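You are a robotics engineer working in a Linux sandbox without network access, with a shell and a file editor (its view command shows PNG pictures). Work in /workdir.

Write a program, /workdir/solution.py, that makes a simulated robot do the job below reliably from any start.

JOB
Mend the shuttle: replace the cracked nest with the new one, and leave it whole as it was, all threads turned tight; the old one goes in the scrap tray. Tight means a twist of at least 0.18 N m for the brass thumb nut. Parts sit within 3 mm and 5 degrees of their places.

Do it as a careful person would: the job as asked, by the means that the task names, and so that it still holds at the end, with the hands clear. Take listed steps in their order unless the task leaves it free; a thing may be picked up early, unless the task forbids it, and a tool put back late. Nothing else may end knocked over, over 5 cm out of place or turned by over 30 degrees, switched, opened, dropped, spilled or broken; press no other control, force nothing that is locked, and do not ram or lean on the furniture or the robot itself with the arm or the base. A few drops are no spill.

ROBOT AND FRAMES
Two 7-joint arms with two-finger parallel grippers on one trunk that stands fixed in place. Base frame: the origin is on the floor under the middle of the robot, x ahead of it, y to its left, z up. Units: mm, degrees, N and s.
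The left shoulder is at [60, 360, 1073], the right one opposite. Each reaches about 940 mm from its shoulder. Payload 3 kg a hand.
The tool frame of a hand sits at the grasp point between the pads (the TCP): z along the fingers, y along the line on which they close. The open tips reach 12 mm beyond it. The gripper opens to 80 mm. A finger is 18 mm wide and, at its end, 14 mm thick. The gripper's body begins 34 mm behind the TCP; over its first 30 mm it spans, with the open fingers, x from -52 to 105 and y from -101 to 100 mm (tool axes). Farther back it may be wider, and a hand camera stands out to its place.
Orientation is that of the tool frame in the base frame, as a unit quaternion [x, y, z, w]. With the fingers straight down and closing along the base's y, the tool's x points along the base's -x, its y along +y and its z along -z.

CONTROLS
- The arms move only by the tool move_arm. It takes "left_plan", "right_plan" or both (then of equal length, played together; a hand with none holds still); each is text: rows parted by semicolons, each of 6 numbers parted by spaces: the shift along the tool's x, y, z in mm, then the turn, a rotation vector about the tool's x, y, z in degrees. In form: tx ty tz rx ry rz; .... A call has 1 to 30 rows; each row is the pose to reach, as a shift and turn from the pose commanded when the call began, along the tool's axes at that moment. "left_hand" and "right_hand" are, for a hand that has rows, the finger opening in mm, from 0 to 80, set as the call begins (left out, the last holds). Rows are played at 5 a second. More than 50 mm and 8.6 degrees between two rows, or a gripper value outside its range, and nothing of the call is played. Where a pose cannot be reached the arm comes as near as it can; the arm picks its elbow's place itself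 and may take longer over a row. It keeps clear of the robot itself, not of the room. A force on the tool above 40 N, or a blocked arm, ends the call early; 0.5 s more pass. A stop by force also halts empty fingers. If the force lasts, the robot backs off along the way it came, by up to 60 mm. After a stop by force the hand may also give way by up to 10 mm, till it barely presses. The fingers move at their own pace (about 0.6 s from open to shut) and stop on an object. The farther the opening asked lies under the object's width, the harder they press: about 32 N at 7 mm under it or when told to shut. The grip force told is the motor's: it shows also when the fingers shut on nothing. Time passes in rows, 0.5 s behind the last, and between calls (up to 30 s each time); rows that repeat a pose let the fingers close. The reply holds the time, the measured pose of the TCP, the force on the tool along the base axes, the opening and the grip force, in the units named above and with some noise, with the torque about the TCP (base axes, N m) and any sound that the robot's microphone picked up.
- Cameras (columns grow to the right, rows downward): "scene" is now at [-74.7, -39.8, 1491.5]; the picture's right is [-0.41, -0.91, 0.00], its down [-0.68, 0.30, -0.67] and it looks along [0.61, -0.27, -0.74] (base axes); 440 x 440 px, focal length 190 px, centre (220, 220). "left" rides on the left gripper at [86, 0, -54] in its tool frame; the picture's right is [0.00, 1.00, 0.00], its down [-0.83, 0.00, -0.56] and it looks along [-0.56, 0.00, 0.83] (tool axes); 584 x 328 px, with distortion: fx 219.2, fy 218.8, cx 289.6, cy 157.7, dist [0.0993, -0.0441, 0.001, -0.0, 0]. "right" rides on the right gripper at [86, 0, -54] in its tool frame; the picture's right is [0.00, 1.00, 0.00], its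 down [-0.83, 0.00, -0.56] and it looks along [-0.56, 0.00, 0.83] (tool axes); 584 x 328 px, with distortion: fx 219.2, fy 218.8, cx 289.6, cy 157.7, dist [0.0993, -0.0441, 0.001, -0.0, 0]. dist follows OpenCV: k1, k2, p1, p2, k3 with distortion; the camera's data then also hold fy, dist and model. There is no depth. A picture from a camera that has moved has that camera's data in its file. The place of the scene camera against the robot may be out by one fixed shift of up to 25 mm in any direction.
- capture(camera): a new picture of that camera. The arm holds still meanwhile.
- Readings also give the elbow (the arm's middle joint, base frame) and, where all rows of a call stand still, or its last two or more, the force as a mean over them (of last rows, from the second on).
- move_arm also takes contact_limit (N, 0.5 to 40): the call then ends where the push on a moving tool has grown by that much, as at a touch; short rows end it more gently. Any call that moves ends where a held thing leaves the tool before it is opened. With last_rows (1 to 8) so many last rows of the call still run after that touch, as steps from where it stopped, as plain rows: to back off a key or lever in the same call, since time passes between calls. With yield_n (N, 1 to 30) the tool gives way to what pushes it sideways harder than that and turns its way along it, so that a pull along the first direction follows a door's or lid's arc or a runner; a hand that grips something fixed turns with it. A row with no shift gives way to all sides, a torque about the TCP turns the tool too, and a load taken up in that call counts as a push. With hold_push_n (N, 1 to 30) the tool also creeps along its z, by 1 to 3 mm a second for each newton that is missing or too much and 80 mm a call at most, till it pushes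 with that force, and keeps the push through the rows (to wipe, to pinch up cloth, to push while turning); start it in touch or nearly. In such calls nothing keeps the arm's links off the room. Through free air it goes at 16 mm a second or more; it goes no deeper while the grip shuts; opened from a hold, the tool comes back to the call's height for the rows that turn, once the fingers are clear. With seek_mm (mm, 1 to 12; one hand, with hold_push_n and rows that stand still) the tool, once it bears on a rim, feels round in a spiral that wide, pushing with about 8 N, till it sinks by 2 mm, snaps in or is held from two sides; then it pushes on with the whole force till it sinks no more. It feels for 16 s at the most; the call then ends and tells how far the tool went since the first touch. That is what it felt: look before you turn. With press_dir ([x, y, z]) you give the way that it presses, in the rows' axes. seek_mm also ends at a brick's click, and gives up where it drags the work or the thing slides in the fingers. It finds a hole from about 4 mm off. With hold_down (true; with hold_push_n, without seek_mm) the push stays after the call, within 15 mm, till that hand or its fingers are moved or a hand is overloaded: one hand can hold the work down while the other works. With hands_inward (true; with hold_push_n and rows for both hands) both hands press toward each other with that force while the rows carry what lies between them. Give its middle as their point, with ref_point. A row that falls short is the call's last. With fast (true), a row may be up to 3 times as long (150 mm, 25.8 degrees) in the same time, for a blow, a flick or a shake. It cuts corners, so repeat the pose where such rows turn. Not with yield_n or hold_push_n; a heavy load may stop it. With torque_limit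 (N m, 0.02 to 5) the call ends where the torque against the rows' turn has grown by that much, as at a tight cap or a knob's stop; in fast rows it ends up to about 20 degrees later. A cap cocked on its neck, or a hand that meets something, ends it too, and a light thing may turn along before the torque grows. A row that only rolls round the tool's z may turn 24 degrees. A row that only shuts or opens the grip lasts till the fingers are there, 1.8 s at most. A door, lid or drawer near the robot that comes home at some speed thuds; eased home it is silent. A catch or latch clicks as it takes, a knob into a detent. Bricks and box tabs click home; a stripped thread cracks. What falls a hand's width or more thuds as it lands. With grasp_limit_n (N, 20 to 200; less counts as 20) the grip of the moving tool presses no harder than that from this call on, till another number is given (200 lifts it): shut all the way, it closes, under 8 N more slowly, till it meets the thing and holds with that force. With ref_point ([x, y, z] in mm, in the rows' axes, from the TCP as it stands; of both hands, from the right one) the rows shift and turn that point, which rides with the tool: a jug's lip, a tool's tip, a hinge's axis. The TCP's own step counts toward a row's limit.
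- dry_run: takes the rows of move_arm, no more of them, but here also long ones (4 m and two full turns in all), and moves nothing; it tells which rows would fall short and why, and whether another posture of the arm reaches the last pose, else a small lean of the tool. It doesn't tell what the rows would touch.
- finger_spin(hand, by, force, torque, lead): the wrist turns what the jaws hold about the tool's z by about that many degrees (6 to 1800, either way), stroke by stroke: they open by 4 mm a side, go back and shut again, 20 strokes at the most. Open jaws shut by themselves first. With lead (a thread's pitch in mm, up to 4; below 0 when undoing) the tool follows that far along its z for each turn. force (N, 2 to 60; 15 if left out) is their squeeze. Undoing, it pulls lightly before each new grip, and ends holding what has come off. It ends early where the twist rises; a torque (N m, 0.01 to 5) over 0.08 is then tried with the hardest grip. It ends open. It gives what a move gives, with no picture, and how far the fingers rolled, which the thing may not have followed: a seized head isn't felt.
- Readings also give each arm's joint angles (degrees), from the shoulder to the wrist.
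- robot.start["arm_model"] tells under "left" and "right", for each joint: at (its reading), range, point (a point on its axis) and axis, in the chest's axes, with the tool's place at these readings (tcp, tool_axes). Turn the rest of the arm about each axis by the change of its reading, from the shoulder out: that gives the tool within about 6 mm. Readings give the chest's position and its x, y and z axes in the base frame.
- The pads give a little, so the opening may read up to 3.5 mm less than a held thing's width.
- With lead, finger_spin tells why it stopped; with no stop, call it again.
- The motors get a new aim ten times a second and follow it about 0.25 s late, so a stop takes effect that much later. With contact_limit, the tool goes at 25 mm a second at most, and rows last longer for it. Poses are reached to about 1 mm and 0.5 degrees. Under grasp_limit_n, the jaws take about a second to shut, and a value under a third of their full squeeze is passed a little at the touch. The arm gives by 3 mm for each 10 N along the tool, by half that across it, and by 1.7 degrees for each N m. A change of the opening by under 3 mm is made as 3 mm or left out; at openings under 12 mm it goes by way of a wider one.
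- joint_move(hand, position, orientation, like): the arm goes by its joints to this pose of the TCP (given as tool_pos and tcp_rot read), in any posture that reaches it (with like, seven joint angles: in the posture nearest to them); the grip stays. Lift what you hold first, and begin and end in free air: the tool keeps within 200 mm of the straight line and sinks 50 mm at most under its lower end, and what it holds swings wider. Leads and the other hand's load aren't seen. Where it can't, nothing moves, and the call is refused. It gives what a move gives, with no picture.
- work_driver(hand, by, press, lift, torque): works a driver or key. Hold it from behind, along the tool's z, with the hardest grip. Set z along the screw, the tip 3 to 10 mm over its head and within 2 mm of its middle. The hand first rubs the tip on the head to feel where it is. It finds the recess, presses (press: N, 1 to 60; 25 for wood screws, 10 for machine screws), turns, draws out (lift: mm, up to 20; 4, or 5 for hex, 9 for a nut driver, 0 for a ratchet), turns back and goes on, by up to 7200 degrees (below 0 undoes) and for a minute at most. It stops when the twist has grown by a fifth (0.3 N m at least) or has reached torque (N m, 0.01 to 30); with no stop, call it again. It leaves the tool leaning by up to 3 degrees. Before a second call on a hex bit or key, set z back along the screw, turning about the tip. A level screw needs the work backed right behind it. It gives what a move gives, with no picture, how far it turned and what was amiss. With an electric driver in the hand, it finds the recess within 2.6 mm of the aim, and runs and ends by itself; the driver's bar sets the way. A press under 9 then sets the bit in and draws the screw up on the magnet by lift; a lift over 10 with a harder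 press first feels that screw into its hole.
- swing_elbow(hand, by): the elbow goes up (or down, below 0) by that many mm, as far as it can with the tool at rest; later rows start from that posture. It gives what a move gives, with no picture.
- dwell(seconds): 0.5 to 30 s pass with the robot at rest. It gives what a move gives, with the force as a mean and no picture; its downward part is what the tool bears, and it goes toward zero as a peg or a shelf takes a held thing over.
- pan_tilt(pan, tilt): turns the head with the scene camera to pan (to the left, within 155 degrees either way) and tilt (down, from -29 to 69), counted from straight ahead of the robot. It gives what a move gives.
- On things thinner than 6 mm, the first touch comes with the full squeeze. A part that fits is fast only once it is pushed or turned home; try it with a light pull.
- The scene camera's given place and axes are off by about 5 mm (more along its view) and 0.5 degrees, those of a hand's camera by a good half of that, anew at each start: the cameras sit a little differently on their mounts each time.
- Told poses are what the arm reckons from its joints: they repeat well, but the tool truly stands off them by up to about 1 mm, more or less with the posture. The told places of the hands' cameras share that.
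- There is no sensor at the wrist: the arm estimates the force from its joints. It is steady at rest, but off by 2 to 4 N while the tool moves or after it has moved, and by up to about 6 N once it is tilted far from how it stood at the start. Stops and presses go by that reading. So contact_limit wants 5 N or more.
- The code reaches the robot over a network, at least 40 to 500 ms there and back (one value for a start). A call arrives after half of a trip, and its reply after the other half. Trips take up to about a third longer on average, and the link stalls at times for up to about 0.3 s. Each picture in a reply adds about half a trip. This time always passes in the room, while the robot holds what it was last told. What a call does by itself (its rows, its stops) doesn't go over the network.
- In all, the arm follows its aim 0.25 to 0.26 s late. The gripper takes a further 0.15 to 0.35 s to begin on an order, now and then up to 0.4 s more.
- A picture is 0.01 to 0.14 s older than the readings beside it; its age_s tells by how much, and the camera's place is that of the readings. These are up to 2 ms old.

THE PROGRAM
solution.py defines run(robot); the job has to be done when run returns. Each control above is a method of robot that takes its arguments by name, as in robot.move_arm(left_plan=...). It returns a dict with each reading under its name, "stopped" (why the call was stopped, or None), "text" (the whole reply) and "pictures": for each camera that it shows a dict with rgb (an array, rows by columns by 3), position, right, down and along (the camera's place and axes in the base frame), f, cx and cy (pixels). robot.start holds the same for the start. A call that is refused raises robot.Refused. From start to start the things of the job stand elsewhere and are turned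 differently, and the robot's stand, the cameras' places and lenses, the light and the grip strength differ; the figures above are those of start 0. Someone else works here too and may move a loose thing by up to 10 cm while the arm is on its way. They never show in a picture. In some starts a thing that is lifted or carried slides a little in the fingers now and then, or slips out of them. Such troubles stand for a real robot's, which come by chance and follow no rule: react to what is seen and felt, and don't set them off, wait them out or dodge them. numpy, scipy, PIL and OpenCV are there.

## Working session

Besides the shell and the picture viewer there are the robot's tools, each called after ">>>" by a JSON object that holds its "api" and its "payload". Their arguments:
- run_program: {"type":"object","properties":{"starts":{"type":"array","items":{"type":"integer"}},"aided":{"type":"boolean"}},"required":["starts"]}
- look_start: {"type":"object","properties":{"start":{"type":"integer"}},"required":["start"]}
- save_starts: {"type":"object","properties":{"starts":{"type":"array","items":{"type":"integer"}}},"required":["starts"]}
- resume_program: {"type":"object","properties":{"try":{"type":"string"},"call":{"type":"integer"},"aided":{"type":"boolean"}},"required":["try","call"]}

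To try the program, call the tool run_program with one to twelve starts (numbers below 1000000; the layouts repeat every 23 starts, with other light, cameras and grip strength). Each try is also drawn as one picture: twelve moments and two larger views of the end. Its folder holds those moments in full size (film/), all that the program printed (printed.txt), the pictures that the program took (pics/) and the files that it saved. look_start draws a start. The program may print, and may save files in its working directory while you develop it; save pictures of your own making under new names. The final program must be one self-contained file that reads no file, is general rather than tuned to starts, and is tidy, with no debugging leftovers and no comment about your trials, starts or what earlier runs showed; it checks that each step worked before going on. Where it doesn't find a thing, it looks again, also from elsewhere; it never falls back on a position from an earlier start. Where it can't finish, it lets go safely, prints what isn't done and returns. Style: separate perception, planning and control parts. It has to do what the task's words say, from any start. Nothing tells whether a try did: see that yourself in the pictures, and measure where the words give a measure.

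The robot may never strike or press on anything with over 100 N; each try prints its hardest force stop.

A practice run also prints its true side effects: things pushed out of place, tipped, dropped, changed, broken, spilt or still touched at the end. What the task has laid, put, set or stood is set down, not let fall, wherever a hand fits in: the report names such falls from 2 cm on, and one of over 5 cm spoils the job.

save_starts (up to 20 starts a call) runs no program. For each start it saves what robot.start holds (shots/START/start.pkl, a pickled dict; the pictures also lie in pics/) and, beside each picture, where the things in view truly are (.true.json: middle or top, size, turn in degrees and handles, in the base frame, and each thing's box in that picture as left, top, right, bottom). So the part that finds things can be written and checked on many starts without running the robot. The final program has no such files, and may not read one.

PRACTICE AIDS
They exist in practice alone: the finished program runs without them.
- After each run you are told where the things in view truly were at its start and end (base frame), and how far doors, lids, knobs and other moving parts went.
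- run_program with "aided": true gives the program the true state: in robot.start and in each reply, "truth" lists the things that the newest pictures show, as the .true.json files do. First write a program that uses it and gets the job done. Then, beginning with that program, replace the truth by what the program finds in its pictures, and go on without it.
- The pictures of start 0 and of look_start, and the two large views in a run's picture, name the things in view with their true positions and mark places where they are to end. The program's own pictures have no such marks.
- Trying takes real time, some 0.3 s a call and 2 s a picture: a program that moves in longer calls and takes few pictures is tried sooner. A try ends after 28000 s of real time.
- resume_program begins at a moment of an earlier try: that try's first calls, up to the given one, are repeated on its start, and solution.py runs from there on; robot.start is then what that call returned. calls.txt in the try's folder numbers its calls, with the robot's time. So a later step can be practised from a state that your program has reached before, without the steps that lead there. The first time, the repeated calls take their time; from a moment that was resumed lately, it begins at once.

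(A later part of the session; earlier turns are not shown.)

```bash
cd /workdir; cat dev/src/10_geometry.py; cat dev/ed.py; cat dev/build.py; cat dev/shot.py; cat tmp/t69.py
```

```text
import collections
import contextlib
import functools
import itertools

import cv2
import numpy as np
from scipy import ndimage
from scipy.spatial import ConvexHull
from scipy.spatial.transform import Rotation


class Trouble(Exception):
    """A step did not work out."""


# =============================================================================
# Geometry (mm and degrees; poses of things are 4 x 4 matrices)
# =============================================================================

def turn(axis, degrees):
    """The pose that turns about the x, y or z axis."""
    i, j = {'x': (1, 2), 'y': (2, 0), 'z': (0, 1)}[axis]
    c, s = np.cos(np.radians(degrees)), np.sin(np.radians(degrees))
    pose = np.eye(4)
    pose[[i, i, j, j], [i, j, i, j]] = c, -s, s, c
    return pose


def shift(x=0.0, y=0.0, z=0.0):
    pose = np.eye(4)
    pose[:3, 3] = x, y, z
    return pose


def nudge(change):
    """The pose of a shift (first three numbers) and a rotation vector (last three)."""
    pose = shift(*change[:3])
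    pose[:3, :3] = cv2.Rodrigues(np.radians(np.asarray(change[3:6], float)))[0]
    return pose


def inverse(pose):
    back = np.eye(4)
    back[:3, :3] = pose[:3, :3].T
    back[:3, 3] = -pose[:3, :3].T @ pose[:3, 3]
    return back


def carry(pose, points):
    return np.asarray(points, float) @ pose[:3, :3].T + pose[:3, 3]


def heading(vector):
    return np.degrees(np.arctan2(vector[1], vector[0]))


def tilt_of(pose):
    """The angle between a thing's own z axis and the vertical."""
    return np.degrees(np.arccos(np.clip(pose[2, 2], -1, 1)))


def ring(radius, z, x=0.0, y=0.0, count=24):
    a = np.linspace(0, 2 * np.pi, count + 1)
    return np.c_[x + radius * np.cos(a), y + radius * np.sin(a), np.full(count + 1, float(z))]


def oblong(xs, ys, z):
    return np.array([(xs[i], ys[j], z) for i, j in ((0, 0), (1, 0), (1, 1), (0, 1), (0, 0))], float)


def tool_pose(at, yaw=0.0, lean=0.0, roll=0.0):
    """The tool pointing down, turned about the vertical, then about its own y and x."""
    return shift(*at) @ turn('z', yaw) @ turn('y', 180 + lean) @ turn('x', roll)


def wrist_yaw(degrees):
    """The same yaw, counted so that it runs through the range of the wrist without a jump."""
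    return (degrees + 135) % 360 - 135


def tool_angles(pose):
    """Yaw, lean and roll of a tool pose."""
    yaw = wrist_yaw(heading(-pose[:, 0]))
    return np.array([yaw, np.degrees(np.arcsin(pose[2, 0].clip(-1, 1))), heading(-pose[2, 2:0:-1])])


def angle_between(a, b):
    return np.degrees(np.arccos(np.clip((np.trace(a[:3, :3].T @ b[:3, :3]) - 1) / 2, -1, 1)))


def distance(a, b):
    return np.linalg.norm(a[:3, 3] - b[:3, 3])


def alike(a, b, shifted=5.0, turned=8.0):
    return distance(a, b) < shifted and angle_between(a, b) < turned


def apart(a, b):
    """The distance of two poses as seen from above."""
    return np.linalg.norm(a[:2, 3] - b[:2, 3])


def above(pose, height):
    return shift(z=height) @ pose


def spun(pose, degrees, axis):
    """The pose turned about the vertical through a point."""
    return shift(*axis) @ turn('z', degrees) @ shift(*-axis) @ pose


def squared(pose, direction):
    """The pose turned in place so that the nearest of its axes lies along a direction."""
    along = direction @ pose[:3, :3]
    nearest = np.abs(along).argmax()
    tip = Rotation.align_vectors([direction], [pose[:3, nearest] * np.sign(along[nearest])])[0]
    return frame(pose[:3, 3], tip.apply(pose[:3, :3].T))


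def frame(at, axes):
    """The pose with its origin and its x, y and z axes as given."""
    pose = shift(*at)
    pose[:3, :3] = Rotation.from_matrix(np.transpose(axes)).as_matrix()
    return pose


def glide(start, end, step=45.0, swing=8.0):
    """Evenly spaced tool poses from the start (left out) to the end."""
    a, b = (np.r_[pose[:3, 3], tool_angles(pose)] for pose in (start, end))
    count = int(np.ceil(max(np.linalg.norm(b[:3] - a[:3]) / step, np.abs(b - a)[3:].sum() / swing, 1)))
    return [tool_pose(c[:3], *c[3:]) for c in np.linspace(a, b, count + 1)[1:]]


class Solid:
    """A convex body, given by its corners."""

    def __init__(self, corners):
        self.corners = np.asarray(corners, float)
        self.planes = np.unique(ConvexHull(self.corners).equations.round(5), axis=0)

    @classmethod
    def box(cls, xs, ys, zs):
        return cls(list(itertools.product(xs, ys, zs)))

    @classmethod
    def drum(cls, radius, zs, x=0.0, y=0.0):
        return cls(np.vstack([ring(radius, z, x, y, 16)[:-1] for z in zs]))

    def surface(self, spacing):
        """Points all over the body's faces."""
        points = [self.corners]
        for a, b, c in self.corners[ConvexHull(self.corners).simplices]:
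            count = int(np.linalg.norm([a - b, b - c, c - a], axis=1).max() / spacing) + 1
            points.append([a + ((b - a) * i + (c - a) * j) / count
                           for i in range(count + 1) for j in range(count + 1 - i)])
        points = np.vstack(points)
        kept = np.unique(np.round(points / spacing), axis=0, return_index=True)[1]
        return np.vstack([self.corners, points[kept]])

    def gap(self, points):
        """Distance of the points from the body (a lower bound; below zero inside)."""
        return (points @ self.planes[:, :3].T + self.planes[:, 3]).max(-1)

    def hides(self, eye, points, skin):
        """Whether the body, less a thin skin, lies between the eye and each point."""
        near = self.planes[:, :3] @ eye + self.planes[:, 3] + skin
        slope = (points - eye) @ self.planes[:, :3].T
        cross = -near / np.where(np.abs(slope) < 1e-9, 1e-9, slope)
        enter = np.where(slope < -1e-9, cross, 0.0).max(1)
        leave = np.where(slope > -1e-9, cross, 1.0).min(1)
        return enter < np.minimum(leave, 1.0)


class Shape:
    """Convex bodies, and the lines on them that show as edges in a picture."""

    def __init__(self, solids, lines=(), spacing=4.0):
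        self.solids = list(solids)
        self.corners = np.vstack([solid.corners for solid in self.solids])
        points, tangents = [np.zeros((0, 3))], [np.zeros((0, 3))]
        for line in lines:
            for a, b in zip(line[:-1], line[1:]):
                a, b = np.asarray(a, float), np.asarray(b, float)
                length = np.linalg.norm(b - a)
                count = max(1, int(length / spacing))
                points.append(a + np.outer((np.arange(count) + 0.5) / count, b - a))
                tangents.append(np.tile((b - a) / length, (count, 1)))
        self.points, self.tangents = np.vstack(points), np.vstack(tangents)

    def surface(self):
        return np.vstack([solid.surface(np.clip(np.ptp(solid.corners, axis=0).min() / 4, 6, 18))
                          for solid in self.solids])

    def core(self):
        """Points that lie well inside the shape's outline from any side."""
        return np.vstack([0.75 * solid.surface(np.ptp(solid.corners, axis=0).max() / 12) + 0.25 * solid.corners.mean(0)
                          for solid in self.solids])


class Thing:
    """A shape at a pose."""

    def __init__(self, shape, pose):
        self.shape, self.pose = shape, pose

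    @property
    def at(self):
        return self.pose[:3, 3]

    def moved(self, pose):
        return Thing(self.shape, pose @ self.pose)

    def gap(self, points):
        local = carry(inverse(self.pose), points)
        return np.min([solid.gap(local) for solid in self.shape.solids], axis=0)

    def hides(self, eye, points, skin=0.5):
        back = inverse(self.pose)
        eye, points = carry(back, eye), carry(back, points)
        return np.any([solid.hides(eye, points, skin) for solid in self.shape.solids], axis=0)

    def grazed(self, eye, points):
        """Whether points of the thing lie far back on a face that the eye sees edge-on."""
        sight = eye - points
        return self.hides(eye, points + 12 * sight / np.linalg.norm(sight, axis=1, keepdims=True), skin=-0.7)

    def lowest(self):
        return carry(self.pose, self.shape.corners)[:, 2].min()

    def highest(self):
        return carry(self.pose, self.shape.corners)[:, 2].max()

    def extent(self, direction):
        return np.ptp(carry(self.pose, self.shape.corners) @ direction)

    def settled(self):
        """The thing as it comes to rest, when let go, on the nearest of its sides."""
        level = Thing(self.shape, squared(self.pose, np.array([0.0, 0.0, 1.0])))
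        return level.moved(shift(z=self.lowest() - level.lowest()))
def sub(f,a,b,n=1):
    f='/workdir/dev/src/'+{'G':'10_geometry','S':'20_shapes','V':'30_view','F':'40_find','R':'45_room','C':'50_scene','P':'60_plan','A':'70_arm','J':'80_job'}[f]+'.py'
    s=open(f).read(); assert s.count(a)>=1,(f,a); open(f,'w').write(s.replace(a,b) if n==0 else s.replace(a,b,n))
import glob,sys
src=''.join(open(f).read() for f in sorted(glob.glob('/workdir/dev/src/*.py')))
extra=''.join('\n\n'+open('/workdir/dev/'+n+'.py').read() for n in sys.argv[1:])
open('/workdir/solution.py','w').write(src+extra)
print(len(src.splitlines()),'lines',sys.argv[1:])
exec(open('/workdir/dev/load.py').read())
import json
def shots(run):
    d=pickle.load(open(f'/workdir/runs/{run}/shots.pkl','rb'))
    fs=sorted(glob.glob(f'/workdir/runs/{run}/pics/*_right.json'))
    room=Room.__new__(Room); room.__dict__=dict(d['room']); room.gaps=room.gaps.astype(np.float32)
    return d,fs,room
_C={}
def shot(run,n,before=False):
    """scene (after or before picture n) and its view"""
    if run not in _C: _C[run]=shots(run)
    d,fs,room=_C[run]
    k=[s['n'] for s in d['shots']].index(n); s=d['shots'][k]; q=d['shots'][k-1] if before else s
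    best=None
    eye=(s['tool']@CAMERA_SEAT)
    cands=[(np.linalg.norm(np.array(json.load(open(f))['position'])-eye[:3,3]),f) for f in fs]
    near=[f for e,f in cands if e<1.0]
    f=near[0] if len(near)==1 else fs[len(fs)-len(d['shots'])+k] if fs[len(fs)-len(d['shots'])+k] in near else min(cands)[1]
    j=json.load(open(f)); j['rgb']=cv2.imread(f[:-5]+'.png')[:,:,::-1]
    sc=Scene(); sc.camera.error,sc.camera.cast=s['error'],s['cast']; sc.room=room
    sc.shuttle=Thing(SHUTTLE,q['shuttle']); sc.parts={m:Thing(KINDS[m].shape,p) for m,p in q['parts'].items()}
    sc.mounted,sc.held,sc.hold,sc.missing=set(q['mounted']),q['held'],q['hold'],dict(q['missing'])
    return sc,View(j,s['tool'],s['opening'],sc.camera)
def planner(run,sc):
    d,_,room=_C[run]
    if not hasattr(room,'grid'):
        room.grid=room.origin + room.CELL * np.moveaxis(np.indices((115, 160, 56)), 0, -1)
    return Planner(Chain(d['start'],'right'),sc)
def show(run,ns,out='tmp/m0.png',cols=2,S=2,scale=.7):
    ims=[]
    for n in ns:
        sc,v=shot(run,n); th=list(sc.parts.values())+([Thing(KINDS[sc.held].shape,v.tool@sc.hold)] if sc.held else [])
        ims.append(draw(v,th,S=S))
    mont(ims,out,cols=cols,scale=scale,rot=False)
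exec(open('/workdir/dev/shot.py').read())
import re
np.set_printoptions(precision=0,suppress=True)
def rows(run,a,b):
    for l in open(f'/workdir/runs/{run}/log.txt'):
        m=re.search(r'#(\d+) +(move_|joint).*-> \[(.*?)\] \[(.*?)\].*j3,4 \[(.*?), (.*?)\] ey (\S+)',l)
        if m and a<=int(m[1])<=b: yield int(m[1]),tool_pose([float(x) for x in m[3].split()],*[float(x) for x in m[4].split()]),float(m[5]),float(m[6]),float(m[7])
if __name__=='__main__':
  for run,a,b in (('048_start131',218,242),('048_start180',607,616)):
    d,_,room=shots(run); ch=Chain(d['start'],'right'); j=None
    for n,pose,j3,j4,ey in rows(run,a,b):
        j=ch.solve(ch.usual(pose),pose,j3)
        print(n,pose[:3,3],tool_angles(pose),j3,j4,'->',j, ch.forward(j)[1][[3,4]].ravel() if j is not None else '',ey)
```

```bash
cd /workdir; cat dev/src/20_shapes.py dev/src/30_view.py
```

```text
# =============================================================================
# What is known beforehand: the shapes of the hand and of the parts
# =============================================================================

# The hand, in the tool's frame. A finger's own y starts at its pad.
CAMERA_SEAT = shift(86.4, 0, -54.2) @ turn('y', -34.2) @ turn('z', 90)
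FINGER = Shape([Solid.box((-9, 9), (-1, 14), (-6, 12)),
                Solid([(x, y, z) for x in (-10, 10) for y, z in ((6, -6), (15, -6), (14, -24), (25, -24))]),
                Solid.box((-11, 11), (8, 26), (-36, -22))])
FINGER_MARKS = Shape([Solid.box((-1, 1), (15, 17), (-36, -34))],
                     [[(8.9, 1.5, 9.5), (8.9, 12.5, 9.5)], [(8.9, 9.3, -5), (8.9, 9.3, 9)],
                      [(8.9, 14.2, -5), (8.9, 14.2, 9)], [(7.5, 7.9, -5.9), (-7.5, 7.9, -5.9)],
                      [(-8.9, 1, -5.3), (-8.9, 6.5, -5.3)]], spacing=1.6)
PALM = Shape([Solid([(side * x, y, z) for side in (-1, 1) for y in (-101, 101)
                     for x, z in ((19, -34), (27, -55), (32, -125))]),
              Solid.box((-53, -25), (-18, 18), (-85, -44)),
              Solid([(x, y, z) for y in (-17, 17)
                     for x, z in ((97, -46), (115, -70), (92, -87), (30, -97), (74, -60))]),
              Solid.drum(47, (-290, -105)),
              Solid.drum(24, (-160, -110), -50, -50)])
OPEN = 80.0

# Colours as ranges of hue and a least strength, with the blue mat as the reference.
MAT_CHROMA = np.array([-0.48, -0.30])
HUES = {'blue': (190, 235, 0.27), 'green': (130, 185, 0.22), 'olive': (80, 130, 0.12),
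        'brass': (62, 115, 0.45), 'orange': (5, 75, 0.25)}
MAT_RIM = 14.0

# The thumb nut, from the middle of its head; the collar is below.
NUT = Shape([Solid.drum(13.5, (-5.6, 5.8)), Solid.drum(9.1, (-11.7, -5))],
            [ring(13.2, 6.1), ring(4.25, 5.7), ring(13.1, -5.7), ring(9.1, -11.7), ring(4.15, -11.7)])
NUT_DROP, NUT_WIDTH = 12.0, 27.0
PITCH, THREAD = 1.25, 6.5    # how far it travels on its stud in one turn, and in all

# The nest, from its middle: two stud holes, and a pocket on top.
STUDS = (-38.0, 38.0)
NEST = Shape([Solid.box((-52, 52), (-20, 20), (-11.8, 11.8))],
             [oblong((-51.7, 51.7), (-19.9, 19.9), z) for z in (-11.8, 11.7)]
             + [[(x, y, -11), (x, y, 11)] for x in (-51.7, 51.7) for y in (-19.9, 19.9)]
             + [oblong((-12.9, 12.9), (-7.9, 7.9), 11.7)]
             + [ring(4.6, z, x, count=10) for x in STUDS for z in (-11.8, 11.7)])
NEST_DROP, NEST_WIDTH = 12.0, 40.0
IN_POCKET = list(itertools.product((-8, 0, 8), (-4, 0, 4), [NEST_DROP]))
ROUND_POCKET = list(itertools.product((-21, -8, 8, 21), (-14, 14), [NEST_DROP]))

# The tray, from the middle of its underside.
TRAY_FLOOR, TRAY_INSIDE = 4.0, np.array([77.0, 52.0])
TRAY = Shape([Solid.box((-75, 75), (-50, 50), (0, TRAY_FLOOR))]
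             + [Solid([(x, side * y, z) for x in (-73, 73) for y, z in ((49, 1), (52, 1), (52, 40), (54.5, 40))])
                for side in (-1, 1)]
             + [Solid([(side * x, y, z) for y in (-48, 48) for x, z in ((74, 1), (77, 1), (77, 40), (79.5, 40))])
                for side in (-1, 1)],
             [[(-68, side * 54.3, 39.6), (68, side * 54.3, 39.6)] for side in (-1, 1)]
             + [[(side * 79.3, -43, 39.6), (side * 79.3, 43, 39.6)] for side in (-1, 1)])

# The shuttle, from the bench under the middle of its nest; x points to its end wall and handle.
PLATE_TOP, STUD_TOP = 12.0, 45.0
SHUTTLE = Shape([Solid.box((-79, 100), (-51, 51), (0, PLATE_TOP - 0.2)),
                 Solid.box((100, 105), (-63, 63), (0, 58)),
                 Solid.box((104, 146), (-48, 48), (22, 36))]
                + [Solid.drum(4, (PLATE_TOP - 1, STUD_TOP), x) for x in STUDS],
                [[(100, 51.3, 12), (-79.3, 51.3, 12), (-79.3, -51.3, 12), (100, -51.3, 12)],
                 [(100, -62.9, 58), (100, 62.9, 58)]]
                + [ring(4.6, 13.6, x, y, 10) for x in (-68, 84) for y in (-40, 40)])
NEST_SEAT = shift(z=PLATE_TOP + NEST_DROP)
NUT_SEATS = [shift(x, 0, PLATE_TOP + 2 * NEST_DROP + NUT_DROP) for x in STUDS]

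FLOORS = np.array([0, TRAY_FLOOR, PLATE_TOP, 2 * NEST_DROP, PLATE_TOP + 2 * NEST_DROP, STUD_TOP])


class Kind:
    """A kind of loose part: its shape and colour, the ways it can lie on a level top, and the yaws to try."""

    def __init__(self, shape, colour, rests, yaws, guesses=2):
        self.shape, self.colour, self.yaws, self.guesses = shape, colour, yaws, guesses
        self.rests = [shift(z=-Thing(shape, rest).lowest()) @ rest for rest in rests]


NEST_RESTS = [turn('x', tilt) for tilt in (0, 180, 90, -90)] + [turn('y', 90), turn('y', 90) @ turn('x', 180)]
NUT_KIND = Kind(NUT, 'brass', [turn('x', tilt) for tilt in (0, 180, 90, 54)], range(0, 360, 30), 3)
NEW_KIND = Kind(NEST, 'green', NEST_RESTS, range(0, 180, 15))
OLD_KIND = Kind(NEST, 'olive', NEST_RESTS, range(0, 180, 15))
TRAY_KIND = Kind(TRAY, 'orange', [np.eye(4)], range(0, 180, 15), 6)
NUTS = ('first nut', 'second nut')
KINDS = {'tray': TRAY_KIND, 'old nest': OLD_KIND, 'new nest': NEW_KIND, **dict.fromkeys(NUTS, NUT_KIND)}
SEATS = {'old nest': NEST_SEAT, 'new nest': NEST_SEAT, **dict(zip(NUTS, NUT_SEATS))}
AS_FOUND = {name: Thing(KINDS[name].shape, SEATS[name]) for name in ('old nest', *NUTS)}


def fingers_at(opening, shape=FINGER):
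    """Both fingers in the tool's frame."""
    return [Thing(shape, np.diag([1.0, side, 1.0, 1.0]) @ shift(y=opening / 2)) for side in (1, -1)]


# =============================================================================
# Perception: pictures and model fitting
# =============================================================================

class Camera:
    """What is learnt about the hand camera: its true seat on the hand, and its colour cast."""

    def __init__(self):
        self.error = np.zeros(6)
        self.cast = None

    def seat(self, error=None):
        return CAMERA_SEAT @ nudge(self.error if error is None else error)


class View:
    """One picture of the hand camera, straightened; `cover` is what the hand itself puts in front of it."""

    def __init__(self, picture, tool, opening, camera):
        self.tool, self.opening, self.camera = tool, opening, camera
        self.focal = np.array([picture['f'], picture.get('fy', picture['f'])], float)
        self.centre = np.array([picture['cx'], picture['cy']], float)
        lens = np.array([[self.focal[0], 0, self.centre[0]], [0, self.focal[1], self.centre[1]], [0, 0, 1]])
        rgb = np.asarray(picture['rgb'], np.float32)
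        self.height, self.width = rgb.shape[:2]
        u, v = cv2.initUndistortRectifyMap(lens, np.asarray(picture.get('dist', np.zeros(5)), float),
                                           None, lens, (self.width, self.height), cv2.CV_32FC1)
        self.rgb = cv2.remap(rgb, u, v, cv2.INTER_CUBIC, borderMode=cv2.BORDER_REPLICATE).clip(0, 255)
        self.framed = (u > 1) & (u < self.width - 2) & (v > 1) & (v < self.height - 2)
        self.smooth = cv2.GaussianBlur(self.rgb, (0, 0), 0.6)
        self.colours = self._sort_colours()
        self.cover = [finger.moved(tool) for finger in fingers_at(opening)]

    def _sort_colours(self):
        """Masks of the colours that matter, by hue, with the blue mat as the reference for white."""
        level = np.log(self.smooth + 4)
        chroma = np.dstack([level[..., 0] - level[..., 1], level[..., 1] - level[..., 2]])
        if self.camera.cast is None:
            blue = (chroma[..., 0] < -0.12) & (chroma.sum(2) < -0.25) & (chroma[..., 1] < 0.05)
            blue &= self.smooth[..., 1] > 40
            if blue.mean() > 0.04:
                self.camera.cast = np.median(chroma[blue], axis=0) - MAT_CHROMA
        if self.camera.cast is not None:
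            chroma = chroma - self.camera.cast
        hue = np.degrees(np.arctan2(chroma[..., 1], chroma[..., 0])) % 360
        strength = np.hypot(chroma[..., 0], chroma[..., 1])
        masks = {name: (hue > low) & (hue < high) & (strength > least) & self.framed
                 for name, (low, high, least) in HUES.items()}
        blues = self.smooth[..., 2]
        masks['mat'] = masks['blue'] & (blues > 0.62 * np.median(blues[masks['blue']] if masks['blue'].any() else 0))
        masks['glare'] = (self.smooth > 0.9 * self.smooth.max((0, 1)))[..., :2].all(2)
        return masks

    def eye(self, error=None):
        """The camera's pose in the base frame."""
        return self.tool @ self.camera.seat(error)

    def project(self, points, eye=None):
        local = carry(inverse(self.eye() if eye is None else eye), points)
        return local[..., :2] / np.maximum(local[..., 2:], 1.0) * self.focal + self.centre

    def rays(self, pixels):
        """The directions, in the base frame, in which pixels look."""
        local = np.c_[(np.reshape(pixels, (-1, 2)) - self.centre) / self.focal, np.ones(np.size(pixels) // 2)]
        return local @ self.eye()[:3, :3].T

    def onto_level(self, pixels, z):
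        """Where the rays through pixels meet a level plane; those that do not are left out."""
        origin, rays = self.eye()[:3, 3], self.rays(pixels)
        rays = rays[rays[:, 2] < -0.1]
        return origin + rays * (z - origin[2]) / rays[:, 2:]

    def look_up(self, mask, pixels):
        """A mask's values at the pixels; False outside the picture."""
        u, v = np.round(pixels.clip(-1, 9999)).astype(int).T
        inside = (u >= 0) & (u < self.width) & (v >= 0) & (v < self.height)
        return inside & mask[v.clip(0, self.height - 1), u.clip(0, self.width - 1)]

    def showing(self, points, hiders):
        """The pixels of those of the points that are in sight."""
        eye, pixels = self.eye()[:3, 3], self.project(points)
        seen = self.look_up(self.framed, pixels)
        for hider in self.cover + hiders:
            seen &= ~hider.hides(eye, points)
        return pixels[seen]

    def patch(self, things):
        """The window of the picture in which the things lie, and the mask of them in it."""
        eye, hulls = self.eye(), []
        for thing in things:
            for solid in thing.shape.solids:
                corners = carry(thing.pose, solid.corners)
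                if ((corners - eye[:3, 3]) @ eye[:3, 2]).min() > 5:
                    pixels = np.round(self.project(corners, eye).clip(-4000, 4000) * 8).astype(np.int32)
                    hulls.append(cv2.convexHull(pixels)[:, 0])
        every = np.vstack(hulls or [np.zeros((1, 2), np.int32)]) // 8
        size = np.array([self.width, self.height], np.int32)
        low = every.min(0).clip(0, size - 1)
        high = (every.max(0) + 2).clip(low + 1, size)
        mask = np.zeros((high - low)[::-1], np.uint8)
        for hull in hulls:
            cv2.fillConvexPoly(mask, (hull - 8 * low).astype(np.int32), 1, cv2.LINE_8, 3)
        return np.s_[low[1]:high[1], low[0]:high[0]], mask

    def outline(self, things, grow=0):
        """The mask of the pixels that the things cover."""
        whole = np.zeros((self.height, self.width), np.uint8)
        window, mask = self.patch(things)
        whole[window] = mask
        return cv2.dilate(whole, np.ones((2 * grow + 1,) * 2, np.uint8)) > 0

    def trace(self, thing, eye, hiders, reach):
        """Search across the thing's visible lines for edges in the picture.

        Gives the numbers of the model points, the normals of their lines (shorter where
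        they are very near), the pixels of the edges and how clear each edge is (0 to 1).
        """
        points = carry(thing.pose, thing.shape.points)
        pixels = self.project(points, eye)
        along = self.project(points + thing.shape.tangents @ thing.pose[:3, :3].T * 0.1, eye) - pixels
        seen = self.look_up(self.framed, pixels) & ~thing.grazed(eye[:3, 3], points)
        for hider in [thing, *hiders]:
            seen &= ~hider.hides(eye[:3, 3], points)
        index = np.flatnonzero(seen)
        if not len(index):
            return index, np.zeros((0, 2)), np.zeros((0, 2)), np.zeros(0)
        pixels, along = pixels[index], along[index]
        along /= np.linalg.norm(along, axis=1, keepdims=True) + 1e-9
        normals = along[:, ::-1] * [-1, 1]

        steps = np.arange(-np.ceil(2 * reach) - 2, np.ceil(2 * reach) + 3) / 2
        profile = 0
        for side in (-1, 0, 1):
            grid = (pixels + side * along)[:, None] + steps[:, None] * normals[:, None]
            profile = profile + cv2.remap(self.smooth, grid.astype(np.float32), None, cv2.INTER_LINEAR) / 3
        rise = np.linalg.norm(profile[:, 2:] - profile[:, :-2], axis=2)
        middle, steps = rise[:, 1:-1], steps[2:-2]
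        peaks = (middle >= rise[:, :-2]) & (middle > rise[:, 2:])
        best = (np.sqrt(middle) * peaks * np.exp(-(steps / reach) ** 2)).argmax(1)
        rows = np.arange(len(index))
        before, peak, after = (rise[rows, best + k] for k in range(3))
        offset = steps[best] + 0.25 * (after - before) / np.maximum(2 * peak - before - after, 1e-6)
        contrast = peak / (np.linalg.norm(profile[rows, best + 2], axis=1) + 40)
        clear = np.clip((contrast - 0.015) / 0.05, 0, 1) * peaks[rows, best]
        edges = pixels + np.clip(offset, -reach - 1, reach + 1)[:, None] * normals
        return index, normals * np.minimum(carry(inverse(eye), points[index])[:, 2:] / 80, 1), edges, clear


def fit_edges(model, start, spread, reaches=(4.0, 3.0, 2.0, 1.5)):
    """Adjust parameters till the model's lines lie on edges in the pictures.

    model(parameters) lists (view, camera pose, thing, things that may hide it);
    spread tells how far each parameter may be from its start. Gives the
    parameters and the share of the visible model points that found their edge.
    """
    start, spread = np.asarray(start, float), np.asarray(spread, float)
    now, share = start.copy(), 0.0
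    for reach in reaches:
        traces = [view.trace(thing, eye, hiders, reach) for view, eye, thing, hiders in model(now)]
        clear = np.concatenate([trace[3] for trace in traces])
        if len(clear) < 8:
            return start, 0.0

        def misses(parameters):
            return np.concatenate([
                ((view.project(carry(thing.pose, thing.shape.points[index]), eye) - edges) * normals).sum(1)
                for (view, eye, thing, _), (index, normals, edges, _) in zip(model(parameters), traces)])

        miss = misses(now)
        slopes = np.array([(misses(now + 0.01 * step) - miss) / 0.01 for step in np.diag(spread)]).T
        for scale in (0.6 * reach, 0.4 * reach, 0.3 * reach):
            weighted = slopes.T * clear / (1 + (miss / scale) ** 2)
            step = -np.linalg.solve(weighted @ slopes + np.eye(len(now)), weighted @ miss + (now - start) / spread)
            now, miss = now + step * spread, miss + slopes @ step
        share = float(np.mean(np.sqrt(clear) * np.exp(-(miss / 1.0) ** 2)))
    return now, share


def blobs(mask, least, most=8):
    """The middles of the largest patches of a mask."""
    closed = cv2.morphologyEx(mask.astype(np.uint8), cv2.MORPH_CLOSE, np.ones((3, 3), np.uint8))
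    _, _, stats, middles = cv2.connectedComponentsWithStats(closed)
    areas = stats[1:, cv2.CC_STAT_AREA]
    return [middles[1 + i] for i in np.argsort(-areas)[:most] if areas[i] >= least]
```

```bash
cd /workdir; cat dev/src/40_find.py dev/src/45_room.py dev/src/50_scene.py
```

```text
# =============================================================================
# Perception: finding the shuttle and the loose parts
# =============================================================================

def finger_model(views, error):
    return [(view, view.eye(error), finger.moved(view.tool), [])
            for view in views for finger in fingers_at(view.opening, FINGER_MARKS)]


def seat_camera(views, camera):
    """Find where the camera truly sits on the hand, from the open fingers in its pictures; False if unsure."""
    def error(p):
        return np.r_[p[:3], 0, 0, p[3]]

    best = 0.0
    for guess in sorted(itertools.product(range(-8, 9, 2), range(-8, 9, 2), range(-12, 13, 3)), key=np.linalg.norm):
        fit, share = fit_edges(lambda p: finger_model(views, error(p)), [*guess, 0], [3, 3, 4, 0.3], (5, 3, 2))
        if share > best:
            camera.error, best = error(fit), share
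        if share > SURE:
            return True
    return False


def shuttle_model(views, pose, seated, error=None, hiders=()):
    """The shuttle and the parts seated on it (things in its frame), for fit_edges."""
    parts = [Thing(SHUTTLE, pose)] + [part.moved(pose) for part in seated]
    return [(view, view.eye(error), part, [*view.cover, *hiders, *(other for other in parts if other is not part)])
            for view in views for part in parts]


def slid(pose, change):
    """A pose shifted along the base's axes and turned about its own vertical."""
    return shift(*change[:3]) @ pose @ turn('z', change[3])


def fit_shuttle(views, pose, seated, hiders=(), spread=(1.0, 1.0, 0.7, 0.3), reaches=(3.0, 2.0, 1.5)):
    change, share = fit_edges(lambda p: shuttle_model(views, slid(pose, p), seated, None, hiders),
                              np.zeros(4), spread, reaches)
    return slid(pose, change), share


def fit_shuttle_and_camera(views, pose, seated, camera):
    """Refine the shuttle's pose and the camera's seat together."""
    fit, share = fit_edges(
        lambda p: shuttle_model(views, slid(pose, p[6:]), seated, p[:6]) + finger_model(views, p[:6]),
        np.r_[camera.error, np.zeros(4)], [2, 2, 2, 0.3, 0.3, 0.3, 4, 4, 4, 2], (4.0, 3.0, 2.0, 1.5, 1.5))
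    camera.error = fit[:6]
    return slid(pose, fit[6:]), share


def brass_points(views):
    """Places where brass-coloured patches of two views meet."""
    points = []
    for one, other in itertools.combinations(views, 2):
        a, b = one.eye()[:3, 3], other.eye()[:3, 3]
        for u, v in itertools.product(*(view.rays(blobs(view.colours['brass'], 25, 14)) for view in (one, other))):
            s, t = np.linalg.lstsq(np.c_[u, -v], b - a, rcond=None)[0]
            if 80 < min(s, t) and max(s, t) < 900 and np.linalg.norm(a + s * u - b - t * v) < 7:
                points.append((a + s * u + b + t * v) / 2)
    return points


def find_shuttle(views, seated):
    """The shuttle's pose, from two level brass nuts on an olive nest; None if the views do not show it."""
    def olive(pose):
        top = carry(pose @ NEST_SEAT, list(itertools.product((-20, -8, 8, 20), (-14, 14), [NEST_DROP])))
        return sum(view.look_up(view.colours['olive'], view.project(top)).sum() for view in views)

    guesses = [shift(*(a + b) / 2) @ turn('z', heading(b - a)) @ shift(z=-NUT_SEATS[0][2, 3] - 2)
               for a, b in itertools.combinations(brass_points(views), 2)
               if abs(np.linalg.norm(b - a) - np.ptp(STUDS)) < 8 and abs(a[2] - b[2]) < 10]
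    fits = [fit_shuttle(views, guess @ turn('z', end), seated, (), (5, 5, 8, 4), (5.0, 4.0, 3.0, 2.0, 1.5))
            for guess in sorted(guesses, key=olive, reverse=True)[:3] for end in (0, 180)]
    pose, share = max(fits, key=lambda fit: fit[1], default=(None, 0))
    return pose if share > 0.45 else None


Sighting = collections.namedtuple('Sighting', 'thing grade')
SURE, LIKELY, POSSIBLE = 0.8, 0.66, 0.45


def best_of(sightings):
    return max(sightings, key=lambda sighting: sighting.grade, default=Sighting(None, 0.0))


class Search:
    """Looks for a part in some views, by its colour and its edges, among other things that are known."""

    def __init__(self, kind, views, others, room):
        self.kind, self.views, self.others, self.room = kind, views, others, room
        alike = [other for other in others if kind.shape is NUT and other.shape is NUT]
        self.votes = []
        for view in views:
            blind = ~view.framed | view.outline(view.cover + alike, 1)
            known, mat = view.outline(others, 1), view.colours['mat']
            shine = view.colours['glare'] & ~mat & (kind.colour == 'brass')
            self.votes.append(np.select([blind, view.colours[kind.colour], known, shine, mat],
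                                        [0.0, 1.0, -0.1, 0.1, -1.0], -0.3).astype(np.float32))

    def tally(self, pose):
        """How well the part's colour fills its outline at this pose."""
        patches = [view.patch([Thing(self.kind.shape, pose)]) for view in self.views]
        return sum((votes[window] * mask).sum() for votes, (window, mask) in zip(self.votes, patches))

    def visible(self, thing, view):
        """Pixels in which the view should show the part, and how much of it is in sight."""
        pixels = view.showing(carry(thing.pose, thing.shape.core), self.others)
        return pixels, len(pixels) / len(thing.shape.core)

    def climb(self, pose, axes, steps=(8.0, 4.0, 2.0, 1.0)):
        """Shift and turn the part till its colour fills it best; axes are rows of a shift and a turn."""
        best = self.tally(pose)
        for step in steps:
            for _ in range(8):
                poses = [self.changed(pose, sign * step * axis) for axis in axes for sign in (-1, 1)]
                tallies = [self.tally(other) for other in poses]
                if max(tallies) <= best + 1:
                    break
                pose, best = poses[int(np.argmax(tallies))], max(tallies)
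        return pose

    @staticmethod
    def changed(pose, change):
        return shift(*pose[:3, 3]) @ nudge(change) @ shift(*-pose[:3, 3]) @ pose

    def settle(self, pose, axes, spread):
        """Fit the part's edges from this pose, and grade the result from 0 to 1."""
        def placed(p):
            return Thing(self.kind.shape, self.changed(pose, p @ axes))

        fit, share = fit_edges(lambda p: [(view, view.eye(), placed(p), view.cover + self.others)
                                          for view in self.views], np.zeros(len(axes)), spread)
        thing = placed(fit)
        return Sighting(thing, np.sqrt(share * self.colour_grade(thing)))

    def colour_grade(self, thing):
        """High where the views show the part's colour at its place."""
        own = np.concatenate([view.look_up(votes > 0, self.visible(thing, view)[0])
                              for view, votes in zip(self.views, self.votes)])
        return min(own.mean() / 0.7, 1.0) if len(own) > 0.2 * len(thing.shape.core) else 0.0

    def in_sight(self, thing):
        return max(self.visible(thing, view)[1] for view in self.views)

    def refine(self, pose, free=False):
        """The best sighting near a pose: with the part lying as it does, or free to tilt and rise."""
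        axes = np.diag([1.0, 1, 1, 2, 2, 2])
        fitted, spread = (axes, [3, 3, 3, 4, 4, 4]) if free else (axes[[0, 1, 2, 5]], [3, 3, 0.7, 2])
        starts = [pose]
        climbed = self.climb(pose, axes if free else axes[[0, 1, 5]])
        if distance(climbed, pose) < 6 or self.in_sight(Thing(self.kind.shape, climbed)) > 0.6:
            starts.append(climbed)
        thing, grade = best_of(self.settle(start, fitted, spread) for start in starts)
        return Sighting(thing.moved(shift(z=0 if free else pose[2, 3] - thing.at[2])), grade)

    def faced(self, nest):
        """A nest with its pocket on the face that shows a dark one; the outline does not tell top from bottom."""
        def shades(points):
            return np.concatenate([view.smooth.sum(2)[v, u] for view in self.views
                                   for u, v in [view.showing(points, [nest, *self.others]).round().astype(int).T]])

        for pose, other in itertools.permutations([nest.pose, nest.pose @ turn('x', 180)]):
            inside, outside = shades(carry(pose, IN_POCKET)), shades(carry(pose, ROUND_POCKET))
            if min(len(inside), len(outside)) > 5:
                return Thing(NEST, pose if np.percentile(inside, 25) < 0.6 * np.median(outside) else other)
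        return nest

    def footings(self, pixel, height, free):
        """Where a part may stand whose middle, so high above its foot, shows at the pixel."""
        for level in self.room.bench + FLOORS:
            for x, y, _ in self.views[-1].onto_level(pixel, level + height):
                below, above = np.min([other.gap([[x, y, level - 2], [x, y, level + 2]]) for other in self.others], 0)
                if free or (level == self.room.bench or below < 0) and above > 0:
                    yield shift(x, y, level)

    def anywhere(self, free=False, near=None):
        """The best sighting, standing on something level or (free) on or against anything, maybe near a place."""
        shape, guesses = self.kind.shape, []
        for rest, pixel in itertools.product(self.kind.rests, blobs(self.votes[-1] == 1, 40)):
            places = [place for place in self.footings(pixel, 0.6 * Thing(shape, rest).highest(), free)
                      if self.room.bears(Thing(shape, place @ rest))
                      and (near is None or np.linalg.norm(place[:2, 3] - near[:2]) < 70)]
            poses = [place @ turn('z', yaw) @ rest for place in places for yaw in self.kind.yaws]
            for pose in sorted(poses, key=self.tally)[-self.kind.guesses:]:
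                if self.colour_grade(Thing(shape, pose)) > 0.45:
                    guesses.append(pose)
        return self.best_guess(guesses, free)

    def any_way_round(self, thing):
        """The best sighting of a part that is at about this place, however it is turned."""
        spins = Rotation.create_group('I').as_rotvec(degrees=True)
        return self.best_guess([thing.pose @ nudge([0, 0, 0, *spin]) for spin in spins], free=True)

    def best_guess(self, poses, free):
        sightings = []
        for thing, grade in (self.refine(pose, free) for pose in poses):
            thing = self.faced(thing) if thing.shape is NEST else thing
            if self.in_sight(thing) > 0.6:
                sightings.append(Sighting(thing, grade * (1 if tilt_of(thing.pose) < 20 else 0.96)))
        return best_of(sightings)

    def in_hand(self, pose):
        """The sighting of a held part, which may have slid and turned between the pads."""
        tool = self.views[-1].tool
        x, y, z = tool[:3, :3].T
        axes = np.array([np.r_[x, 0, 0, 0], np.r_[z, 0, 0, 0], np.r_[0, 0, 0, 2 * y],
                         np.r_[y, 0, 0, 0], np.r_[0, 0, 0, 2 * x], np.r_[0, 0, 0, 2 * z]])
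        square = shift(*y * ((tool[:3, 3] - pose[:3, 3]) @ y)) @ squared(pose, y)
        slid = [self.changed(square, np.array(change) @ axes[:3])
                for change in itertools.product(range(-9, 10, 3), range(-3, 13, 3), range(-15, 16, 3))]
        starts = [pose, square, self.climb(square, axes[:3], (4.0, 2.0, 1.0)), *sorted(slid, key=self.tally)[-16:]]
        fits = [self.settle(start, axes, [3, 3, 3, 0.3, 0.3, 0.3]) for start in starts]
        return max(fits, key=lambda fit: self.evidence(fit) * (1.1 if fit is fits[0] else 1))

    def evidence(self, sighting):
        """A good fit of many edges counts for more than a better one of a few."""
        edges = sum(len(view.trace(sighting.thing, view.eye(), view.cover, 1)[0]) for view in self.views)
        return (sighting.grade - POSSIBLE) * edges


# =============================================================================
# Perception: the free room over the bench
# =============================================================================

def mat_mask(view, things):
    """The large patches of bare mat in a view."""
    mat = view.colours['mat'] & ~view.outline(things + view.cover, 1)
    mat = cv2.morphologyEx(mat.astype(np.uint8), cv2.MORPH_OPEN, np.ones((3, 3), np.uint8))
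    _, labels, stats, _ = cv2.connectedComponentsWithStats(mat)
    areas = np.r_[0, stats[1:, cv2.CC_STAT_AREA]]
    return (areas > max(0.03 * areas.max(), 300))[labels]


class Room:
    """A map of what stands on the bench besides the known things.

    Wherever a view shows the mat, nothing is in the way of that ray. What stands
    behind the mat is taken to lean back no less than the instruction card, a wall
    rises at the mat's right edge, and all else that was not seen counts as taken.
    """

    CELL, CARD_SLOPE = 6.0, 2.75

    def __init__(self, views, things, centre):
        self.bench = centre[2]
        self.origin = centre - [330, 480, 0]
        self.grid = self.origin + self.CELL * np.moveaxis(np.indices((115, 160, 56)), 0, -1)
        self.wall = self._find_wall(views, things, centre)
        heights = self._carve(views, things)
        bare = ndimage.binary_closing(heights == 0, iterations=2)
        self.to_bare = ndimage.distance_transform_edt(~bare, self.CELL)
        self.to_bare[[0, -1], :] = self.to_bare[:, [0, -1]] = np.inf
        self.to_clutter = ndimage.distance_transform_edt(bare & (heights == 0), self.CELL)

        x = self.grid[:, :, 0, 0]
        first, last = np.where(bare, x, np.inf).min(0), np.where(bare, x, -np.inf).max(0)
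        heights = np.where(x > last, np.minimum(heights, self.CARD_SLOPE * (x - last)), heights)
        front = np.percentile(first[np.isfinite(first)], 50)
        heights[bare | (x < front + self.CELL) | (self.wall_gap(self.grid[:, :, 0]) < MAT_RIM + 2 * self.CELL)] = 0
        self.heights = heights
        taken = self.grid[..., 2] - self.bench + self.CELL <= heights[..., None]
        self.gaps = (ndimage.distance_transform_edt(~taken, self.CELL) - self.CELL).astype(np.float32)

    def _find_wall(self, views, things, centre):
        """The wall's plane, from the longest edge of the mat's outline that faces right."""
        rim = np.vstack([view.onto_level(np.argwhere(mat_mask(view, things))[:, ::-1], self.bench) for view in views])
        rim = rim[np.abs(rim - centre).max(1) < 480, :2]
        hull = ConvexHull(rim)
        lengths = np.linalg.norm(np.diff(rim[hull.simplices], axis=1)[:, 0], axis=1)
        edge = hull.equations[np.argmax(lengths * (hull.equations[:, 1] < -0.8))]
        return np.r_[-edge[:2], 0, MAT_RIM - edge[2]]

    def _carve(self, views, things):
        """For each cell, the height from which the views show it to be free."""
        points = self.grid.reshape(-1, 3)
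        free, hidden, foreign = np.zeros((3, len(points)), bool)
        for view in views:
            pixels = view.project(points)
            mat = mat_mask(view, things)
            known = view.outline(things, 3) | view.outline(things, 14) & view.colours['blue']
            free |= view.look_up(mat, pixels)
            hidden |= view.look_up(known, pixels)
            foreign |= view.look_up(view.framed & ~mat & ~known & ~view.outline(view.cover, 4), pixels)
        free = (free | hidden & ~foreign).reshape(self.grid.shape[:3])
        return np.where(free.any(2), self.CELL * free.argmax(2), np.inf)

    def _read(self, table, points):
        cells = np.round((points - self.origin)[..., :table.ndim] / self.CELL).astype(int)
        return table[tuple(np.moveaxis(cells.clip(0, np.array(table.shape) - 1), -1, 0))]

    def wall_gap(self, points):
        return points @ self.wall[:3] + self.wall[3]

    def gap(self, points):
        """Distance of the points from the wall and from what stands on the bench."""
        return np.minimum(self._read(self.gaps, points), self.wall_gap(points))

    def bears(self, thing):
        """Whether a thing is over the mat, unlike a print on the card or the floor beyond the bench."""
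        return np.median(self._read(self.to_bare, carry(thing.pose, thing.shape.corners))) < 20

    def bare_radius(self, points):
        """How far the mat is bare round the points, known things aside."""
        return self._read(self.to_clutter, points)


# =============================================================================
# Perception: keeping track of the parts
# =============================================================================

class Parts(dict):
    """The parts whose places are known, by name."""

    def __missing__(self, name):
        raise Trouble(f'the {name} is not where it was')


class Scene:
    """Where the shuttle and the parts are, kept up to date from the pictures."""

    def __init__(self):
        self.camera = Camera()
        self.shuttle = self.room = None
        self.parts = Parts()
        self.missing = {}               # the other parts, each with the place at which to begin looking
        self.mounted = set()            # the parts that sit on the studs
        self.held = self.hold = None    # the part in the hand, and its pose in the tool's frame

    def things(self, *without):
        return [self.shuttle] + [thing for name, thing in self.parts.items() if name not in without]

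    def seat(self, name):
        return self.shuttle.pose @ SEATS[name]

    def search(self, name, views):
        return Search(KINDS[name], views, self.things(name), self.room)

    def set_up(self, views, shuttle):
        """Make a first map from some views and the shuttle's rough pose."""
        pose, _ = fit_shuttle_and_camera(views, shuttle, AS_FOUND.values(), self.camera)
        self.shuttle = Thing(SHUTTLE, pose)
        self.parts = Parts({name: thing.moved(pose) for name, thing in AS_FOUND.items()})
        self.mounted = set(self.parts)
        self.missing = {name: self.shuttle.at for name in KINDS if name not in self.parts}
        self.map_room(views)
        for view in views:
            self.follow_loose(view)

    def map_room(self, views):
        self.room = Room(views, self.things(), self.shuttle.at)

    def observe(self, view):
        """Take in a new picture."""
        if self.held:
            thing, grade = self.search(self.held, [view]).in_hand(view.tool @ self.hold)
            if grade > LIKELY:
                self.hold = inverse(view.tool) @ thing.pose
            view.cover.append(Thing(thing.shape, view.tool @ self.hold))
        self.follow_shuttle(view)
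        self.follow_loose(view)

    def follow_shuttle(self, view):
        """From close by, fit the shuttle anew; this also takes out the arm's own error there."""
        if apart(view.tool, self.shuttle.pose) > 60 or distance(view.tool, self.shuttle.pose) > 140:
            return
        back = inverse(self.shuttle.pose)
        pose, share = fit_shuttle([view], self.shuttle.pose, [self.parts[name].moved(back) for name in self.mounted],
                                  [thing for name, thing in self.parts.items() if name not in self.mounted])
        if share > POSSIBLE:
            self.shuttle = Thing(SHUTTLE, pose)
            self.parts.update({name: self.parts[name].moved(pose @ back) for name in self.mounted})

    def follow_loose(self, view):
        """Check each loose part where it is thought to be, and look for the missing ones."""
        for name in KINDS:
            if name in self.mounted or name == self.held:
                continue
            search, known = self.search(name, [view]), self.parts.get(name)
            in_sight = search.visible(known, view)[1] if known else 0.0
            if known and (in_sight < 0.35 or distance(known.pose, view.eye()) > 450):
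                continue
            telling = known and (in_sight > 0.6 or name == 'tray') and apart(known.pose, view.eye()) < 200
            sighting = search.refine(known.pose) if known else best_of([])
            if sighting.grade < SURE:
                other = search.anywhere()
                overturned = known and other.grade > sighting.grade + 0.1 and apart(other.thing.pose, known.pose) < 20
                if other.grade >= SURE and (overturned or tilt_of(other.thing.pose) < 5):
                    sighting = other
            if sighting.grade > LIKELY:
                self.found(name, sighting.thing)
            elif telling and sighting.grade < POSSIBLE:
                self.lose(name, known.at)

    def gauge(self, name, view):
        """How far a mounted part is above its seat; None if the view does not show it on the studs."""
        search, seat = self.search(name, [view]), self.seat(name)
        thing, grade = best_of(search.settle(above(seat, z), np.eye(6)[:3], [0.3, 0.3, 3]) for z in (0, 3, 6))
        if grade < POSSIBLE:
            return None
        height = thing.at[2] - seat[2, 3]
        self.parts[name] = Thing(thing.shape, above(seat, height if height > 1.5 else 0))
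        return height

    def screw(self, name, degrees):
        """A nut on its stud was turned clockwise; gives the height at which that leaves it."""
        seat = self.seat(name)
        height = np.clip(self.parts[name].at[2] - seat[2, 3] - PITCH * degrees / 360, 0, THREAD + 1)
        self.parts[name] = Thing(NUT, above(seat, height))
        return self.parts[name].at[2]

    def identify(self, name, views, place):
        """Find out from views of several sides how a part lies near a place; False if it is not there."""
        search = self.search(name, views)
        lying = search.anywhere(near=place)
        if lying.grade < SURE:
            leaning = search.anywhere(free=True, near=place)
            if name in NUTS and POSSIBLE < leaning.grade < SURE:
                leaning = search.any_way_round(leaning.thing)
            lying = leaning if leaning.grade > lying.grade + 0.03 else lying
        if lying.grade > LIKELY:
            self.found(name, lying.thing)
        return lying.grade > LIKELY

    def found(self, name, thing):
        self.parts[name] = thing
        self.missing.pop(name, None)

    def lose(self, name, place):
        self.parts.pop(name, None)
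        self.mounted.discard(name)
        self.missing[name] = np.r_[place[:2], self.room.bench]
        if name == self.held:
            self.held = None

    def take(self, name, hold):
        del self.parts[name]
        self.mounted.discard(name)
        self.held, self.hold = name, hold

    def put(self, pose, mounted=False):
        """The held part is let go at this pose."""
        name, self.held = self.held, None
        self.parts[name] = Thing(KINDS[name].shape, pose).settled()
        if mounted:
            self.mounted.add(name)

    def in_tray(self, name):
        if name not in self.parts or 'tray' not in self.parts:
            return False
        part = self.parts[name].moved(inverse(self.parts['tray'].pose))
        corners = carry(part.pose, part.shape.corners)
        return bool((np.abs(corners[:, :2]) < TRAY_INSIDE + 4).all()) and part.highest() < TRAY_FLOOR + NEST_WIDTH + 3

    def in_the_way(self, nut):
        """Whether a loose nut lies on something else or close to a nest."""
        part = self.parts[nut]
        nests = [thing for thing in self.parts.values() if thing.shape is NEST]
        return part.lowest() > self.room.bench + 3 or any(nest.gap(part.at) < 30 for nest in nests)
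```

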